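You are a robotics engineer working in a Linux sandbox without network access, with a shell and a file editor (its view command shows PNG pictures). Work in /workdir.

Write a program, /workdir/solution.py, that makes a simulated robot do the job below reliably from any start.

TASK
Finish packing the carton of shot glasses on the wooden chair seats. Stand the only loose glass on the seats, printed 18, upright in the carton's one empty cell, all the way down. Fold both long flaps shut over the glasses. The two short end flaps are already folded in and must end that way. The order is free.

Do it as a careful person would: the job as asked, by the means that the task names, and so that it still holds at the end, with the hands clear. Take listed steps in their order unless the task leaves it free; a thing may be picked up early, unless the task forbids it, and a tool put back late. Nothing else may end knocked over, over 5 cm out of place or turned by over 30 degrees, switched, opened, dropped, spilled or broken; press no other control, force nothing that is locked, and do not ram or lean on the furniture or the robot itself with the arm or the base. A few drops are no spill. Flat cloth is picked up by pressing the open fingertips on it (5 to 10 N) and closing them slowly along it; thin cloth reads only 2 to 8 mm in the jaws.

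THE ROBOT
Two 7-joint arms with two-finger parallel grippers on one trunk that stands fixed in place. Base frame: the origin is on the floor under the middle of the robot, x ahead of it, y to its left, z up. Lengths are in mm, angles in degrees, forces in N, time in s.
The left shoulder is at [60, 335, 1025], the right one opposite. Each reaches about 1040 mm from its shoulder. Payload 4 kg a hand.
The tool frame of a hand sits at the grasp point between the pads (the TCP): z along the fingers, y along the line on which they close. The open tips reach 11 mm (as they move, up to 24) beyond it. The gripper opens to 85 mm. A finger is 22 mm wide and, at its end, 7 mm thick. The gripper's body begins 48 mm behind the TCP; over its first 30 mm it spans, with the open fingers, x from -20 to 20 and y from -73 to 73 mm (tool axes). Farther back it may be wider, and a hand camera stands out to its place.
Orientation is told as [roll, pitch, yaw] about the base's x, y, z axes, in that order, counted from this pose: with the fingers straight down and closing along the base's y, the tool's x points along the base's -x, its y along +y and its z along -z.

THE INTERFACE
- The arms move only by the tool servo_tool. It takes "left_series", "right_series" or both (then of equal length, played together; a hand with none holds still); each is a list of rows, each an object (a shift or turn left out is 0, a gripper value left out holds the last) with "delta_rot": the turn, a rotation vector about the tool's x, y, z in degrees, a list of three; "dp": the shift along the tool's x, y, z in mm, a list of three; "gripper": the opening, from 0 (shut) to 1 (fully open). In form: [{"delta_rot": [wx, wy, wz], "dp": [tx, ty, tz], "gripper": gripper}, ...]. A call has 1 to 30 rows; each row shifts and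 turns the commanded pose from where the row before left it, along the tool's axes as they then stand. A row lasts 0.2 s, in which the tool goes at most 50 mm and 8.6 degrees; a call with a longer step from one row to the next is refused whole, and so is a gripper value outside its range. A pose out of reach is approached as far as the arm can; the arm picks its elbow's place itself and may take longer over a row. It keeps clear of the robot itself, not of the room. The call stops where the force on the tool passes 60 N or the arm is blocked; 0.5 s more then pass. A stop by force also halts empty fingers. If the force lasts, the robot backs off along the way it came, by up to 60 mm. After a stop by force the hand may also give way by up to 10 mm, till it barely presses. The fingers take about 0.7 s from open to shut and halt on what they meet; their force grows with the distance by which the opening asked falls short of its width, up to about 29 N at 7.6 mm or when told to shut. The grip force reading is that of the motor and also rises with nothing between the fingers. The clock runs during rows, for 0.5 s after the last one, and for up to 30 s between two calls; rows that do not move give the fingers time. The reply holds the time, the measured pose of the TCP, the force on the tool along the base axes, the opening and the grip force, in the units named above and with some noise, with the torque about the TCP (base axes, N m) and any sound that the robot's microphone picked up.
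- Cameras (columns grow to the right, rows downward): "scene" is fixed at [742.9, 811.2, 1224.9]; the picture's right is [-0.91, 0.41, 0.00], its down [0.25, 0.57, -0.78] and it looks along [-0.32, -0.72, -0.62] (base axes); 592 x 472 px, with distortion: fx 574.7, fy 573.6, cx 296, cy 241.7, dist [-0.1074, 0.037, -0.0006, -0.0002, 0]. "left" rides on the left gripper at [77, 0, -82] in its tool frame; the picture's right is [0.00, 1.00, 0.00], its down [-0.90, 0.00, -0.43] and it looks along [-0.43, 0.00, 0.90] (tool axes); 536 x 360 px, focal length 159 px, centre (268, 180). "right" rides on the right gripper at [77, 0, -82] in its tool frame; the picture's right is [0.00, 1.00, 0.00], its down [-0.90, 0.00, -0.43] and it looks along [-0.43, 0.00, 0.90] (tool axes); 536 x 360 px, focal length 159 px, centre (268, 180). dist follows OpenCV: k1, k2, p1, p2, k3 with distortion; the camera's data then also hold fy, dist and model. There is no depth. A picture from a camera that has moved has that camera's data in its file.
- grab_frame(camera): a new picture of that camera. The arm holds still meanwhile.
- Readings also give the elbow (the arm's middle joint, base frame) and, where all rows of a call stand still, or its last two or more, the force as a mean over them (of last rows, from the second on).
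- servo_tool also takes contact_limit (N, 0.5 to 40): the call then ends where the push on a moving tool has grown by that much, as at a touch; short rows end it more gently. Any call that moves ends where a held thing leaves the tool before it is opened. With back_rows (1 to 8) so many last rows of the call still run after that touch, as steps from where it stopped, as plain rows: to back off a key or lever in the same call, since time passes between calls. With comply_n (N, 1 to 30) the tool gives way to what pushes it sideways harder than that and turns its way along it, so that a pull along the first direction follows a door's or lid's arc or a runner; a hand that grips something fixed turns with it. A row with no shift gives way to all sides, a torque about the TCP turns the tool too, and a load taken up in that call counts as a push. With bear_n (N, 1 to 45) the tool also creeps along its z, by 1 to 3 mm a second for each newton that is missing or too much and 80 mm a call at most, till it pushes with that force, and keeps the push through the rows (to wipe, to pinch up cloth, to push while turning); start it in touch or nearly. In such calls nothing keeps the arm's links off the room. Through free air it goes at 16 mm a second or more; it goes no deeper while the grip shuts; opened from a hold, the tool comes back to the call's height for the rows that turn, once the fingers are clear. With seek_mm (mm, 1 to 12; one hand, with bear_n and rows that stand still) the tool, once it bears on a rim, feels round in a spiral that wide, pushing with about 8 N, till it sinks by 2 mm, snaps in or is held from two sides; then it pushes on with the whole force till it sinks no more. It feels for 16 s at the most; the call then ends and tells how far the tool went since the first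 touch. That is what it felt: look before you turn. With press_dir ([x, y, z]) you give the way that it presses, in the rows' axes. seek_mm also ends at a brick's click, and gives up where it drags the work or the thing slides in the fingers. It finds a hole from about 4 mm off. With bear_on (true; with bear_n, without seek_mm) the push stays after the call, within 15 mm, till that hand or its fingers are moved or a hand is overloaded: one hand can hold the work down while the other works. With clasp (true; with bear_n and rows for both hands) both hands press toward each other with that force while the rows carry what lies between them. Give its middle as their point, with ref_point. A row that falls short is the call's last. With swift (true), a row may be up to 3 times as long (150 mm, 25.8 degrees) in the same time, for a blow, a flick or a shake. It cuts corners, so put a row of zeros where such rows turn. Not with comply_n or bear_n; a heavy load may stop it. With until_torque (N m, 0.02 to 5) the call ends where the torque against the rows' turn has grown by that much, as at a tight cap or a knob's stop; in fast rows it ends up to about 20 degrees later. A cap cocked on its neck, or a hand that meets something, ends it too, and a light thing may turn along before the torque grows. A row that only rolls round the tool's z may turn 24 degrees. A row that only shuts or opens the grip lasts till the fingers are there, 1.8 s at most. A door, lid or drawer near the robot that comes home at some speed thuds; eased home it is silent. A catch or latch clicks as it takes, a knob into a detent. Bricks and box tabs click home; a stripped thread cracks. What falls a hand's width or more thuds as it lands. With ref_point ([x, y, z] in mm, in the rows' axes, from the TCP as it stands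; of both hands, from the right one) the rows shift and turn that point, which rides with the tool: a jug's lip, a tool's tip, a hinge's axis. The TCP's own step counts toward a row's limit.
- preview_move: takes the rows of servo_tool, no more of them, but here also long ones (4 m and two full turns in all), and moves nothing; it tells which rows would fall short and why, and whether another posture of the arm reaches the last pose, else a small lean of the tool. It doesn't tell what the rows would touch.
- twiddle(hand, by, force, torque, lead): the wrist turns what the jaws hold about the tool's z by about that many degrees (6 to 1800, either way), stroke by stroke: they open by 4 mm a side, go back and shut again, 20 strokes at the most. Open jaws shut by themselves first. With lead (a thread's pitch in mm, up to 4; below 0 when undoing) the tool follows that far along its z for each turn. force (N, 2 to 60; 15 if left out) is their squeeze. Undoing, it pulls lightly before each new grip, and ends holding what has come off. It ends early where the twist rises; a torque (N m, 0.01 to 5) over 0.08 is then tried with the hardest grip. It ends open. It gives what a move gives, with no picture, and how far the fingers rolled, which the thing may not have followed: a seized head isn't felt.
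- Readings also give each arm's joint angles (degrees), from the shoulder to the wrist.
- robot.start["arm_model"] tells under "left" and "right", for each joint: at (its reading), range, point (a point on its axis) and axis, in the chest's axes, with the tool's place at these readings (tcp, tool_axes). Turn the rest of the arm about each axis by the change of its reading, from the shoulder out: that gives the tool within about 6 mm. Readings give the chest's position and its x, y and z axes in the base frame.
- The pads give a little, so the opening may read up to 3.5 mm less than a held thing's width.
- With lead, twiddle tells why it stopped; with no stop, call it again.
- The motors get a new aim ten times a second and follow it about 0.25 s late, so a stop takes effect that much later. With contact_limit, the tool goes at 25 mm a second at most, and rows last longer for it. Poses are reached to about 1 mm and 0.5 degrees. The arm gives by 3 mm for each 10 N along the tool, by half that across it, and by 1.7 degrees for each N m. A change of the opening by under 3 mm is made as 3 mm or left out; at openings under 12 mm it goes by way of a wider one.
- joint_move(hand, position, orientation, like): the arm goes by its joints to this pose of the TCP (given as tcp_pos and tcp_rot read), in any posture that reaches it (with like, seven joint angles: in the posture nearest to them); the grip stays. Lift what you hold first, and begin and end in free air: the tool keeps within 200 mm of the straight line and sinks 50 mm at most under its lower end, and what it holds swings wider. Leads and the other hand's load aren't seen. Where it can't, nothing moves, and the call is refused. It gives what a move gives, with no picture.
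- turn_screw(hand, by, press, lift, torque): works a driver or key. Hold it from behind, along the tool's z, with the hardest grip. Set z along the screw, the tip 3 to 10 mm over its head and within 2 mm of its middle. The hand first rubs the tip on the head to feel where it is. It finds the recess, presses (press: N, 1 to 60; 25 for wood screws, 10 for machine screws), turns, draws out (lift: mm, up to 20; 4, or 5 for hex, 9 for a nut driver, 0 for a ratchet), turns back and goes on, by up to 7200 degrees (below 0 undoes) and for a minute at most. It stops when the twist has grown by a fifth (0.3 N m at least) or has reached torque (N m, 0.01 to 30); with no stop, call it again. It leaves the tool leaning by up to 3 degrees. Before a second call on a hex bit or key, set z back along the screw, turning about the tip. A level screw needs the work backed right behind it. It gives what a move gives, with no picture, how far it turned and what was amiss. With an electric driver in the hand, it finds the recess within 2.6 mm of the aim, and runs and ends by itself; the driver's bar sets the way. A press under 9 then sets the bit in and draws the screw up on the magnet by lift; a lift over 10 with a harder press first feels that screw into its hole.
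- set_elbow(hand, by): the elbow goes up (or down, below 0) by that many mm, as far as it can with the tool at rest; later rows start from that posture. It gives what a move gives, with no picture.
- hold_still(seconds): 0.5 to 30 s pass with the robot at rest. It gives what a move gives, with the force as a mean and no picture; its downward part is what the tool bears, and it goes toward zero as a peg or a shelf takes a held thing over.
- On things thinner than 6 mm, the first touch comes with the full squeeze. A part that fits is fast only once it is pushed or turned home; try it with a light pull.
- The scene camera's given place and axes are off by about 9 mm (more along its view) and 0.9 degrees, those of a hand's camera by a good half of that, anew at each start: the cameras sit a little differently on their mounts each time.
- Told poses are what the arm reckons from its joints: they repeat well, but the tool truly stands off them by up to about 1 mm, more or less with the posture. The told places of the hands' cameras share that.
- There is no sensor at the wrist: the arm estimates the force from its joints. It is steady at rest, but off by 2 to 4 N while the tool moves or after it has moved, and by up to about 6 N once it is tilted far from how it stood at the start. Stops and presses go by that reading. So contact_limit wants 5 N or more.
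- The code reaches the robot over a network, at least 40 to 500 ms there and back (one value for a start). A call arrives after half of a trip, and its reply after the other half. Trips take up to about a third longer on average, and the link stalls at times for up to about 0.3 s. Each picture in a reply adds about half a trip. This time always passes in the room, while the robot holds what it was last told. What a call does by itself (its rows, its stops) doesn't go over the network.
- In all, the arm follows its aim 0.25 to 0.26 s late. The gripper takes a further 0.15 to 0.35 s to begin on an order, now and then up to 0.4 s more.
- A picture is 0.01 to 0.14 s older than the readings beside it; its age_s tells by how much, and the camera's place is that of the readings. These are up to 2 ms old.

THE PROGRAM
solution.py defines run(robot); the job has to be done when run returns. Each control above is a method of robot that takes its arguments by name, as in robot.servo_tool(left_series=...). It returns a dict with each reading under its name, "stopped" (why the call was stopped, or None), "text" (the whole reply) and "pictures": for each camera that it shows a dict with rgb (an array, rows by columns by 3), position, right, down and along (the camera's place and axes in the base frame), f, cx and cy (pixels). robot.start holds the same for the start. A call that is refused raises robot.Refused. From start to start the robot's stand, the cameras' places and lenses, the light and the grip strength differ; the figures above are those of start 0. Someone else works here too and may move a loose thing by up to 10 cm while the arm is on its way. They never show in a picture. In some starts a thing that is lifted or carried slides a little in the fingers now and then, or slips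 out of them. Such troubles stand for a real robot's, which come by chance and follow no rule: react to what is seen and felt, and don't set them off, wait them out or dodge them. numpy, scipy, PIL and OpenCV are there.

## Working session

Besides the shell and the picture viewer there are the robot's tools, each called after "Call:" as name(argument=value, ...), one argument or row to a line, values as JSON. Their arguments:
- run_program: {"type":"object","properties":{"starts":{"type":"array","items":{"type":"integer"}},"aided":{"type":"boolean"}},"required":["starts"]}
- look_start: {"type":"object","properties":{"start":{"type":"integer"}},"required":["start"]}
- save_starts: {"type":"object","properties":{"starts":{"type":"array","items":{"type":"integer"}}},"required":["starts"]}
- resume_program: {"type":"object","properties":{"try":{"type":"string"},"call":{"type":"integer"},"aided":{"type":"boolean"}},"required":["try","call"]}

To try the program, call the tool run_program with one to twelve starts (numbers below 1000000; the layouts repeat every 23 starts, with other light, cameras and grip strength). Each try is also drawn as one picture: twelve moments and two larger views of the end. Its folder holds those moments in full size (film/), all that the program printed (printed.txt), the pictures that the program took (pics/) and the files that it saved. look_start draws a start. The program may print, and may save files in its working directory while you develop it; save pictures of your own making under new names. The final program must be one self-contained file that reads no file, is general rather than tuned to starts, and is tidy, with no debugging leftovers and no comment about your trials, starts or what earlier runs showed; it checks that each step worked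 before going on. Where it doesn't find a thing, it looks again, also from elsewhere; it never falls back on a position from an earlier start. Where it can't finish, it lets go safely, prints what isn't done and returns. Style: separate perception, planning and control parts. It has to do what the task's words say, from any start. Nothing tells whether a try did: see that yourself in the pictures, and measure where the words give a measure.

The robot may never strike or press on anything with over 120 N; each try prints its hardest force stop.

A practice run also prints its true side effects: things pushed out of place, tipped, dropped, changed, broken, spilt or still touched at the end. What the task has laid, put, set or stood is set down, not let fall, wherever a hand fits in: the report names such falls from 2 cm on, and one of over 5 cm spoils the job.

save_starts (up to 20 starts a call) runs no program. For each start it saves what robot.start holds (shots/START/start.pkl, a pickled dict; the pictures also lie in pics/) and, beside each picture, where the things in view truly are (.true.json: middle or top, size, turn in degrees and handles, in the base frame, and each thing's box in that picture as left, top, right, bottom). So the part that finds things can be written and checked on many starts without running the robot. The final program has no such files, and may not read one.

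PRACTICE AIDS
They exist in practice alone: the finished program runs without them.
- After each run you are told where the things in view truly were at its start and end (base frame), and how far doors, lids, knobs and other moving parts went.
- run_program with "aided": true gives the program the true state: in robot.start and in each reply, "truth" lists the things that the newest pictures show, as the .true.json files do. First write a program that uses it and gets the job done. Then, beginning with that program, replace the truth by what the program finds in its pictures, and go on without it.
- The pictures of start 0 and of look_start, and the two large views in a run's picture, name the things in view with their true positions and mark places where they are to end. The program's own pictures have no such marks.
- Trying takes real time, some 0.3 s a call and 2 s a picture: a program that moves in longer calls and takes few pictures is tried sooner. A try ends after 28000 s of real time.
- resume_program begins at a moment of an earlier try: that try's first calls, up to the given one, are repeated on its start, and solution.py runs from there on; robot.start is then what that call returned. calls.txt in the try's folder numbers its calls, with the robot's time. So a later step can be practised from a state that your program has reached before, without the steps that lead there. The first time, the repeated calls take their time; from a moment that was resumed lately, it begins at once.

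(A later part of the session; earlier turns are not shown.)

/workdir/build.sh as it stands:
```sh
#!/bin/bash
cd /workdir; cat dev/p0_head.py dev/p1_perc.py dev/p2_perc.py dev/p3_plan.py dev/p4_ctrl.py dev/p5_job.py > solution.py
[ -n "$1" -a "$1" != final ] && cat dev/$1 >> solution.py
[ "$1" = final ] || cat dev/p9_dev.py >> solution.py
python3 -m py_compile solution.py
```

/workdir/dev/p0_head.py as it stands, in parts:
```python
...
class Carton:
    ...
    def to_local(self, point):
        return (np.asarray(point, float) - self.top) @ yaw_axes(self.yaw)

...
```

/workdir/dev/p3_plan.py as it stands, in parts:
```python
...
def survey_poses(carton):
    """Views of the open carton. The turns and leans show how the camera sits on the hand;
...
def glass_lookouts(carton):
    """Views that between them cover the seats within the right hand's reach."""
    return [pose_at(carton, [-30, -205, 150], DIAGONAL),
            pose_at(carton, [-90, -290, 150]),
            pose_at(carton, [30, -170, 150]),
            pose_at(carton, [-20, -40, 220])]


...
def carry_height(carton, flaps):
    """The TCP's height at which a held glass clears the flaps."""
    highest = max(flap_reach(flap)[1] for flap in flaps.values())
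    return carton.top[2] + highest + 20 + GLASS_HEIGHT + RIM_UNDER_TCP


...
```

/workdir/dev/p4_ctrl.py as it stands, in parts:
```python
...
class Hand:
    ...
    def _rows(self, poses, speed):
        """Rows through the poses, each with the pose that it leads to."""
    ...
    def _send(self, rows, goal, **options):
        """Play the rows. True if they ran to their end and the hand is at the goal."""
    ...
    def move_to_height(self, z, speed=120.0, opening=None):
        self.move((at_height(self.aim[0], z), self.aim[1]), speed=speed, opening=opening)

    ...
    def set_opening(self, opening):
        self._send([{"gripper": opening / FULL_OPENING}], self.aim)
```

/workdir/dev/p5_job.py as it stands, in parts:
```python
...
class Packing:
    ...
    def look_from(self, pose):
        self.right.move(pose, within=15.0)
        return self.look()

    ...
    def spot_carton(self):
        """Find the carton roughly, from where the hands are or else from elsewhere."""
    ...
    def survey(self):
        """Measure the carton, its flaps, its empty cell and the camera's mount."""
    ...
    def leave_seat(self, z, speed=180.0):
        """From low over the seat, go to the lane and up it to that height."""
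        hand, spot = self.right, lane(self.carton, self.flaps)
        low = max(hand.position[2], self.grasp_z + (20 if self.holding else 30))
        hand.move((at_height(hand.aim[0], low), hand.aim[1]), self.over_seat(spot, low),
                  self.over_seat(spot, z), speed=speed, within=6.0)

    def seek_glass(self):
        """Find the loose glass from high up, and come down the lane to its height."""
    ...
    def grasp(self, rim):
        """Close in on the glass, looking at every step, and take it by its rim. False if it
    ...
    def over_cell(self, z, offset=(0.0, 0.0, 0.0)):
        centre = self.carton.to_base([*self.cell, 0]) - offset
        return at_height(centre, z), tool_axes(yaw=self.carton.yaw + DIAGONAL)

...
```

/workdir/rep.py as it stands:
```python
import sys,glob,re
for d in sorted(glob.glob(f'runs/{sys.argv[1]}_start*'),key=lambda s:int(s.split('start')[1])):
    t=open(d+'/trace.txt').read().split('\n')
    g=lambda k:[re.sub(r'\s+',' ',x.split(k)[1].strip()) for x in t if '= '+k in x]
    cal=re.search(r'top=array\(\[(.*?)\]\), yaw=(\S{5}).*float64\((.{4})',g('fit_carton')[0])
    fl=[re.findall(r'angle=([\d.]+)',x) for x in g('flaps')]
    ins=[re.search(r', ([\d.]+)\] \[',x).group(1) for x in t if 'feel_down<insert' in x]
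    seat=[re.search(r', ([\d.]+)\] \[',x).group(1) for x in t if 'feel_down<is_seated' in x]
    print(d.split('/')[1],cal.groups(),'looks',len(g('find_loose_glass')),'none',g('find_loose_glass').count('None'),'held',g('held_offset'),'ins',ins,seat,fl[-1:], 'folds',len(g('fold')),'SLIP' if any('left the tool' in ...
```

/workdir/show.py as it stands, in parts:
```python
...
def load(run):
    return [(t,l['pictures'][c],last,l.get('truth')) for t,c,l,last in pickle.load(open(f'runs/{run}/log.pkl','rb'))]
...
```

Call:
run_program(
  starts=[1,2,0],
  aided=true,
)

```text
start 1: the program ran to its end; ended at 115 s after 70 calls; force stops 0; side effects: none; picture: runs/012_start1/film.png
truly, at the start (base frame, mm): glass middle [440.0, -200.0, 413.0], turned 180.0 degrees; carton B second row middle cell top [463.0, 120.0, 385.0], turned 180.0 degrees; carton b wide flap middle [490.0, 18.0, 499.0], turned to 112.0 degrees (shut 0.0, open 170.0); carton b narrow flap middle [490.0, 216.0, 483.0], turned to 112.0 degrees (shut 0.0, open 170.0); ring light head middle [602.0, -335.0, 813.0], turned to 0.0 degrees (shut -55.0, open 8.0); right wooden chair middle [610.0, -239.0, 495.0], turned 178.0 degrees; ring light middle [628.0, -309.0, 556.0], turned 180.0 degrees; carton b near dust flap middle [399.0, 120.0, 450.0], turned to -0.0 degrees (shut 0.0, open 125.0); glass middle [463.0, 175.0, 416.0], turned 37.0 degrees; glass middle [408.0, 175.0, 416.0], turned 120.0 degrees; glass middle [518.0, 175.0, 416.0], turned -109.0 degrees; carton b far dust flap middle [581.0, 120.0, 450.0], turned to -0.0 degrees (shut 0.0, open 125.0); glass middle [573.0, 175.0, 416.0], turned 33.0 degrees; divider middle [490.0, 120.0, 413.0], turned 180.0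 degrees; ring light power button middle [584.0, -322.0, 406.0], slid to -0.0 (shut 0.0, open 2.0); glass middle [408.0, 120.0, 416.0], turned -144.0 degrees
truly, at the end (base frame, mm): glass middle [462.0, 122.0, 416.0], turned 141.0 degrees; carton B second row middle cell top [463.0, 120.0, 385.0], turned 180.0 degrees; carton b wide flap middle [490.0, 86.0, 452.0], turned to -0.0 degrees (shut 0.0, open 170.0); carton b narrow flap middle [490.0, 170.0, 452.0], turned to 0.0 degrees (shut 0.0, open 170.0); ring light head middle [602.0, -335.0, 813.0], turned to 0.1 degrees (shut -55.0, open 8.0); carton b near dust flap middle [399.0, 120.0, 450.0], turned to -0.0 degrees (shut 0.0, open 125.0); glass middle [408.0, 175.0, 416.0], turned 120.0 degrees; glass middle [408.0, 65.0, 416.0], turned -18.0 degrees; glass middle [463.0, 65.0, 416.0], turned -173.0 degrees; glass middle [463.0, 175.0, 416.0], turned 37.0 degrees; glass middle [518.0, 65.0, 416.0], turned -115.0 degrees; glass middle [518.0, 175.0, 416.0], turned -109.0 degrees; right wooden chair middle [610.0, -239.0, 495.0], turned 178.0 degrees; glass middle [408.0, 120.0, 416.0], turned -144.0 degrees; smallest bag pack middle [683.0, 325.0, 438.0]; ring light middle [628.0, -309.0, 556.0], turned 180.0 degrees
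truly, parts that move: carton b wide flap turns from 0 (shut) to 170 (open) degrees: 112 at the start, -0 to 112 on the way, -0 at the end; carton b narrow flap turns from 0 (shut) to 170 (open) degrees: 112 at the start, -0 to 112 on the way, 0 at the end; ring light head turns from -55 (shut) to 8 (open) degrees: 0 at the start, 0 to 0.1 on the way, 0.1 at the end; carton b near dust flap turns from 0 (shut) to 125 (open) degrees: -0 at the start, -0 to -0 on the way, -0 at the end; carton b far dust flap turns from 0 (shut) to 125 (open) degrees: -0 at the start, -0 to -0 on the way, -0 at the end; ring light power button slides from 0 (shut) to 2 (open) mm: -0 at the start, -0 to -0 on the way, -0 at the end
Done: the glass stands in its cell and both long flaps are shut.

start 2: the program ran to its end; ended at 112 s after 69 calls; force stops 0; side effects: none; picture: runs/012_start2/film.png
truly, at the start (base frame, mm): glass middle [490.0, -200.0, 413.0], turned 180.0 degrees; carton B second row middle cell top [513.0, 120.0, 385.0], turned 180.0 degrees; carton b wide flap middle [540.0, 18.0, 499.0], turned to 112.0 degrees (shut 0.0, open 170.0); carton b narrow flap middle [540.0, 216.0, 483.0], turned to 112.0 degrees (shut 0.0, open 170.0); ring light head middle [652.0, -335.0, 813.0], turned to 0.0 degrees (shut -55.0, open 8.0); right wooden chair middle [660.0, -239.0, 495.0], turned 178.0 degrees; carton b near dust flap middle [449.0, 120.0, 450.0], turned to -0.0 degrees (shut 0.0, open 125.0); ring light middle [678.0, -309.0, 556.0], turned 180.0 degrees; glass middle [458.0, 175.0, 416.0], turned 120.0 degrees; glass middle [513.0, 175.0, 416.0], turned 37.0 degrees; glass middle [513.0, 65.0, 416.0], turned -173.0 degrees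; glass middle [568.0, 65.0, 416.0], turned -115.0 degrees; glass middle [458.0, 65.0, 416.0], turned -18.0 degrees; glass middle [568.0, 175.0, 416.0], turned -109.0 degrees; glass middle [623.0, 65.0, 416.0], turned -33.0 degrees; glass middle [458.0, 120.0, 416.0], turned -144.0 degrees
truly, at the end (base frame, mm): glass middle [513.0, 121.0, 416.0], turned 120.0 degrees; carton B second row middle cell top [513.0, 120.0, 385.0], turned 180.0 degrees; carton b wide flap middle [540.0, 86.0, 452.0], turned to -0.0 degrees (shut 0.0, open 170.0); carton b narrow flap middle [540.0, 170.0, 452.0], turned to -0.0 degrees (shut 0.0, open 170.0); ring light head middle [652.0, -335.0, 813.0], turned to 0.1 degrees (shut -55.0, open 8.0); carton b near dust flap middle [449.0, 120.0, 450.0], turned to -0.0 degrees (shut 0.0, open 125.0); glass middle [458.0, 175.0, 416.0], turned 120.0 degrees; glass middle [458.0, 65.0, 416.0], turned -18.0 degrees; glass middle [513.0, 175.0, 416.0], turned 37.0 degrees; glass middle [513.0, 65.0, 416.0], turned -173.0 degrees; glass middle [568.0, 175.0, 416.0], turned -109.0 degrees; glass middle [568.0, 65.0, 416.0], turned -115.0 degrees; right wooden chair middle [660.0, -239.0, 495.0], turned 178.0 degrees; smallest bag pack middle [733.0, 325.0, 438.0]; glass middle [458.0, 120.0, 416.0], turned -144.0 degrees; ring light middle [678.0, -309.0, 556.0], turned 180.0 degrees
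truly, parts that move: carton b wide flap turns from 0 (shut) to 170 (open) degrees: 112 at the start, -0 to 112 on the way, -0 at the end; carton b narrow flap turns from 0 (shut) to 170 (open) degrees: 112 at the start, -0 to 112 on the way, -0 at the end; ring light head turns from -55 (shut) to 8 (open) degrees: 0 at the start, 0 to 0.1 on the way, 0.1 at the end; carton b near dust flap turns from 0 (shut) to 125 (open) degrees: -0 at the start, -0 to -0 on the way, -0 at the end; carton b far dust flap turns from 0 (shut) to 125 (open) degrees: -0 at the start, -0 to -0 on the way, -0 at the end; ring light power button slides from 0 (shut) to 2 (open) mm: -0 at the start, -0 to -0 on the way, -0 at the end
Done: the glass stands in its cell and both long flaps are shut.

start 0: the program ran to its end; ended at 108 s after 58 calls; force stops 0; side effects: none; picture: runs/012_start0/film.png
truly, at the start (base frame, mm): glass middle [490.0, -250.0, 413.0], turned 180.0 degrees; carton b wide flap middle [540.0, -32.0, 499.0], turned to 112.0 degrees (shut 0.0, open 170.0); carton b narrow flap middle [540.0, 166.0, 483.0], turned to 112.0 degrees (shut 0.0, open 170.0); ring light head middle [652.0, -385.0, 813.0], turned to 0.0 degrees (shut -55.0, open 8.0); carton b near dust flap middle [449.0, 70.0, 450.0], turned to -0.0 degrees (shut 0.0, open 125.0); glass middle [458.0, 125.0, 416.0], turned 120.0 degrees; glass middle [513.0, 125.0, 416.0], turned 37.0 degrees; glass middle [568.0, 125.0, 416.0], turned -109.0 degrees; glass middle [458.0, 70.0, 416.0], turned -144.0 degrees; divider middle [540.0, 70.0, 413.0], turned 180.0 degrees; glass middle [623.0, 125.0, 416.0], turned 33.0 degrees; carton b far dust flap middle [631.0, 70.0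, 450.0], turned to -0.0 degrees (shut 0.0, open 125.0); carton middle [540.0, 70.0, 416.0], turned 180.0 degrees; glass middle [568.0, 70.0, 416.0], turned -118.0 degrees; smallest bag pack middle [733.0, 275.0, 438.0]; short bag pack middle [720.0, 270.0, 422.0], turned -94.0 degrees
truly, at the end (base frame, mm): glass middle [511.0, 72.0, 416.0], turned 135.0 degrees; carton b wide flap middle [540.0, 36.0, 452.0], turned to -0.0 degrees (shut 0.0, open 170.0); carton b narrow flap middle [540.0, 120.0, 452.0], turned to -0.0 degrees (shut 0.0, open 170.0); ring light head middle [652.0, -385.0, 813.0], turned to 0.0 degrees (shut -55.0, open 8.0); glass middle [645.0, 600.0, 781.0], turned -85.0 degrees; carton b near dust flap middle [449.0, 70.0, 450.0], turned to -0.0 degrees (shut 0.0, open 125.0); glass middle [715.0, 600.0, 781.0], turned -73.0 degrees; glass middle [458.0, 125.0, 416.0], turned 120.0 degrees; glass middle [458.0, 15.0, 416.0], turned -18.0 degrees; glass middle [513.0, 125.0, 416.0], turned 37.0 degrees; glass middle [513.0, 15.0, 416.0], turned -173.0 degrees; glass middle [568.0, 125.0, 416.0], turned -109.0 degrees; glass middle [568.0, 15.0, 416.0], turned -115.0 degrees; right wooden chair middle [660.0, -289.0, 495.0], turned 178.0 degrees; smallest bag pack middle [733.0, 275.0, 438.0]; glass middle [458.0, 70.0, 416.0], turned -144.0 degrees
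truly, parts that move: carton b wide flap turns from 0 (shut) to 170 (open) degrees: 112 at the start, -0 to 112 on the way, -0 at the end; carton b narrow flap turns from 0 (shut) to 170 (open) degrees: 112 at the start, -0 to 112 on the way, -0 at the end; ring light head turns from -55 (shut) to 8 (open) degrees: 0 at the start, 0 to 0 on the way, 0 at the end; carton b near dust flap turns from 0 (shut) to 125 (open) degrees: -0 at the start, -0 to -0 on the way, -0 at the end; carton b far dust flap turns from 0 (shut) to 125 (open) degrees: -0 at the start, -0 to -0 on the way, -0 at the end; ring light power button slides from 0 (shut) to 2 (open) mm: -0 at the start, -0 to -0 on the way, -0 at the end
Done: the glass stands in its cell and both long flaps are shut.
```

```bash
cd /workdir && python3 rep.py 012 | cut -c1-200
```

```text
012_start0 ('539.9, 70.1, 450.6', '-0.12', '0.74') looks 4 none 0 held ['[ 0.5 -0.8 -12.2]'] ins ['461.9'] ['468.9'] [['4.5', '9.0']] folds 2 
012_start1 ('490.5, 119.6, 452.3', '0.223', '0.80') looks 6 none 0 held ['[ -1.1 0.1 -12.6]'] ins ['462.0'] ['469.0'] [['7.5', '10.5']] folds 2 
012_start2 ('540.3, 119. , 450.7', '-0.04', '0.84') looks 6 none 0 held ['[ -0.3 0.1 -11.4]'] ins ['462.2'] ['468.7'] [['6.0', '12.0']] folds 2 
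```

```bash
cd /workdir && for s in 1 2; do echo == $s; sed -n '20,48p' runs/012_start$s/trace.txt | cut -c1-140| sed 's/<pack_glass//; s/ \[\]$//'; done; python3 - <<'E'
import pickle,numpy as np
for s in (1,2):
    log=pickle.load(open(f'/workdir/runs/012_start{s}/log.pkl','rb'))
    last=None
    for i,(n,t,r) in enumerate(log):
        g=[x for x in r.get('truth',[]) if x['name']=='ring light head']
        if g:
            cur=(g[0]['now'],g[0]['centre'])
            if cur!=last: print(s,i+1,t[:30],r.get('time_s'),r.get('right_tcp_pos'),r.get('right_elbow'),cur)
            last=cur
E
```

```text
== 1
14 move<look_from<seek_glass 22.5 r [460.8, -85.3, 602.4] [0.3, 0.0, -44.6] F [0.2, -0.7, 0.5] o 85.1 0.1 
15 pic look_from<seek_glass
   = find_loose_glass [ 441.3 -200.6  444.2]
16 move<seek_glass 26.5 r [446.6, -94.0, 491.3] [-0.2, 0.2, 0.3] F [0.8, -0.4, 0.8] o 85.1 0.0 
17 move<grasp 28.1 r [440.6, -200.4, 490.7] [-0.1, 0.2, 0.3] F [0.5, 0.5, -0.1] o 85.1 0.0 
18 pic grasp
   = find_loose_glass [ 474.2 -161.5  443. ]
19 move<move_to_height<grasp 29.3 r [440.6, -200.1, 490.7] [-0.2, 0.2, 0.3] F [0.9, 0.6, -0.2] o 85.1 0.0 
20 move<grasp 30.5 r [473.3, -161.6, 491.5] [0.0, -4.7, 0.2] F [1.0, -0.3, -0.9] o 85.1 0.1 
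21 pic grasp
   = find_loose_glass [ 474.2 -161.8  442.7]
22 feel_down<grasp 33.3 r [473.1, -161.4, 455.7] [0.0, -4.7, 0.3] F [0.3, -0.5, 0.6] o 85.1 0.0 
23 pic grasp
   = find_loose_glass [ 474.7 -161.8  443.3]
24 set_opening<grasp 35.2 r [473.3, -161.1, 456.5] [0.0, -4.7, 0.3] F [0.0, -0.4, 0.7] o 50.4 23.9 
25 move<set_down 37.0 r [446.6, -95.0, 476.6] [0.0, -4.8, 0.3] F [0.4, -1.5, -0.9] o 50.4 23.8 
26 feel_down<set_down 39.7 r [446.0, -95.1, 456.3] [0.0, -4.7, 0.3] F [-0.1, 0.9, 1.7] o 50.4 23.9 stopped in row 10 (right hand)
27 feel_down<set_down 40.7 r [447.3, -95.2, 459.9] [0.1, -4.7, 0.3] F [-0.2, -0.9, -1.1] o 50.4 24.0 
28 feel_down<set_down 42.2 r [446.4, -94.8, 456.4] [0.0, -4.7, 0.3] F [-0.4, -0.4, 0.6] o 50.4 24.0 stopped in row 4 (right hand)
29 set_opening<set_down 43.4 r [446.4, -94.8, 456.5] [0.0, -4.7, 0.3] F [-0.1, -0.1, -0.1] o 85.1 0.0 
30 move<move_to_height<set_down 44.6 r [446.5, -95.4, 491.4] [0.0, -4.7, 0.3] F [0.1, -1.1, 0.2] o 85.1 0.1 
31 move<grasp 45.4 r [446.2, -95.3, 491.2] [0.2, -0.2, 0.4] F [-0.3, -0.6, -0.5] o 85.1 0.1 
32 pic grasp
   = find_loose_glass [447.7 -95.6 442.6]
33 feel_down<grasp 48.1 r [448.5, -94.7, 455.8] [0.0, 0.1, 0.0] F [0.5, -1.6, 0.1] o 85.1 0.0 
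34 pic grasp
   = find_loose_glass [447.4 -95.8 443.2]
35 set_opening<grasp 50.1 r [448.6, -94.8, 456.2] [0.0, 0.0, 0.0] F [0.6, -1.5, 0.2] o 50.4 23.6 
36 move<leave_seat<carry 53.1 r [446.8, -95.9, 638.3] [0.0, 0.1, 0.0] F [-1.4, 0.4, -0.9] o 50.4 23.2 
== 2
14 move<look_from<seek_glass 20.8 r [509.9, -85.9, 601.2] [0.0, 0.2, -44.9] F [1.9, -0.2, 0.9] o 85.2 0.0 
15 pic look_from<seek_glass
   = find_loose_glass [ 490.  -201.4  442.7]
16 move<seek_glass 24.0 r [496.7, -93.1, 489.6] [0.0, -0.1, -0.3] F [0.1, 0.2, 0.2] o 85.2 0.1 
17 move<grasp 25.6 r [490.1, -201.3, 490.4] [0.1, -0.1, -0.3] F [2.4, -0.4, -0.1] o 85.2 0.0 
18 pic grasp
   = find_loose_glass [ 561.5 -254.8  442.7]
19 move<move_to_height<grasp 26.6 r [489.9, -201.1, 490.0] [0.0, -0.1, 0.2] F [2.8, -0.2, 0.0] o 85.2 0.0 
20 move<grasp 28.0 r [559.2, -254.7, 489.6] [0.2, -11.6, 0.0] F [0.3, -0.2, 0.3] o 85.2 0.1 
21 pic grasp
   = find_loose_glass [ 561.5 -254.2  442.6]
22 feel_down<grasp 30.7 r [559.0, -254.1, 454.0] [0.1, -11.7, 0.0] F [0.2, 0.8, 0.5] o 85.2 0.0 
23 pic grasp
   = find_loose_glass [ 561.7 -253.9  442.8]
24 set_opening<grasp 32.4 r [559.5, -254.0, 454.6] [0.1, -11.8, 0.0] F [0.2, 0.7, 0.7] o 49.2 27.6 
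25 move<set_down 35.1 r [495.0, -92.5, 473.6] [0.0, -11.8, 0.0] F [1.0, 0.7, -1.7] o 48.8 27.6 
26 feel_down<set_down 38.0 r [495.2, -93.0, 451.2] [0.0, -11.7, 0.0] F [1.7, 0.1, 0.8] o 48.8 28.2 stopped in row 11 (right hand)
27 feel_down<set_down 39.0 r [494.9, -93.2, 454.9] [0.1, -11.8, 0.0] F [1.1, 0.2, -1.6] o 48.8 27.7 
28 feel_down<set_down 40.5 r [494.9, -93.0, 450.7] [0.0, -11.5, 0.0] F [0.7, 0.5, -0.7] o 48.8 27.4 stopped in row 5 (right hand)
29 set_opening<set_down 41.8 r [494.9, -93.0, 450.7] [-0.2, -12.0, 0.1] F [1.1, -0.4, -0.4] o 84.8 0.1 
30 move<move_to_height<set_down 43.2 r [495.1, -93.6, 489.7] [-0.2, -12.0, 0.1] F [0.0, -0.7, 0.3] o 84.8 0.1 
31 move<grasp 44.4 r [495.5, -93.2, 490.0] [0.1, -0.1, -0.3] F [0.6, -0.3, -1.5] o 84.8 0.0 
32 pic grasp
   = find_loose_glass [497.2 -93.  442.6]
33 feel_down<grasp 46.9 r [497.2, -93.6, 454.6] [0.1, 0.0, 0.2] F [1.7, -1.6, 0.5] o 84.8 0.0 
34 pic grasp
   = find_loose_glass [497.2 -93.  442.6]
35 set_opening<grasp 48.6 r [497.3, -93.0, 455.3] [0.1, 0.0, 0.2] F [1.5, -1.6, 1.0] o 48.8 27.6 
36 move<leave_seat<carry 51.4 r [494.3, -93.3, 638.5] [0.0, 0.1, 0.2] F [1.9, 1.4, -1.1] o 48.8 28.1 
1 1 move<survey 3.7 [522.3, -151.3, 741.6] [382.0, -295.1, 1293.1] (0.0, [602.0, -335.0, 813.0])
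1 36 move<leave_seat<carry<pack_gla 53.1 [446.8, -95.9, 638.3] [400.9, -207.1, 1238.0] (0.1, [602.0, -335.0, 813.0])
2 1 move<survey 3.2 [524.8, -139.6, 703.5] [398.1, -273.0, 1267.9] (0.0, [652.0, -335.0, 813.0])
2 36 move<leave_seat<carry<pack_gla 51.4 [494.3, -93.3, 638.5] [412.2, -216.9, 1224.8] (0.1, [652.0, -335.0, 813.0])
```

```bash
cd /workdir && cat > dev/p8_drop.py <<'E'


# DEV ONLY: let the glass go on the way, then take pictures
import os
def run(robot):
    try: k=int(open('/workdir/dev/counter').read())
    except Exception: k=None
    rng=np.random.default_rng(int(abs(robot.start['pictures']['right']['rgb'].astype(int).sum())))
    job=Packing(robot); job.spot_carton(); job.survey(); h=job.right
    before=[job.look_from(p).picture for p in glass_lookouts(job.carton)]
    while not job.grasp(job.seek_glass()): pass
    high=carry_height(job.carton,job.flaps)
    y=rng.uniform(-240,-35); print('drop at',round(y))
    try:
        job.leave_seat(high,speed=100.)
        steps=list(h._rows([job.over_cell(high)],130.))
        if y<-212: h.set_opening(62)
        else:
            i=int(np.argmin([abs(job.carton.to_local(g[0])[1]-y) for _,g in steps]))
            steps[i][0]['gripper']=0.75
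            rows,goals=zip(*steps[:i+3]); h._send(list(rows),goals[-1])
    except Stopped as e: print('REAL SLIP',e)
    r=robot.hold_still(seconds=2)
    h.move_to_height(high,opening=85)
    after=[job.look_from(p).picture for p in glass_lookouts(job.carton)+survey_poses(job.carton)[:3]]
    truth=robot.hold_still(seconds=0.5)['truth']
    pickle.dump(dict(before=before,after=after,truth=truth,top=job.carton.top,yaw=job.carton.yaw,mount=job.mount,
                     flaps={s:(f.width,f.angle) for s,f in job.flaps.items()}),open('drop.pkl','wb'))
    for g in truth:
        if g['name']=='glass' and g['centre'][1]<400 and (g['tilt']>2 or abs(g['centre'][2]-416)>1):
            print('glass',np.round(job.carton.to_local(g['centre'])),g['centre'][2],'tilt',g['tilt'],'yaw',g['yaw'])
E
./build.sh p8_drop.py
```

```text
(no output)
```

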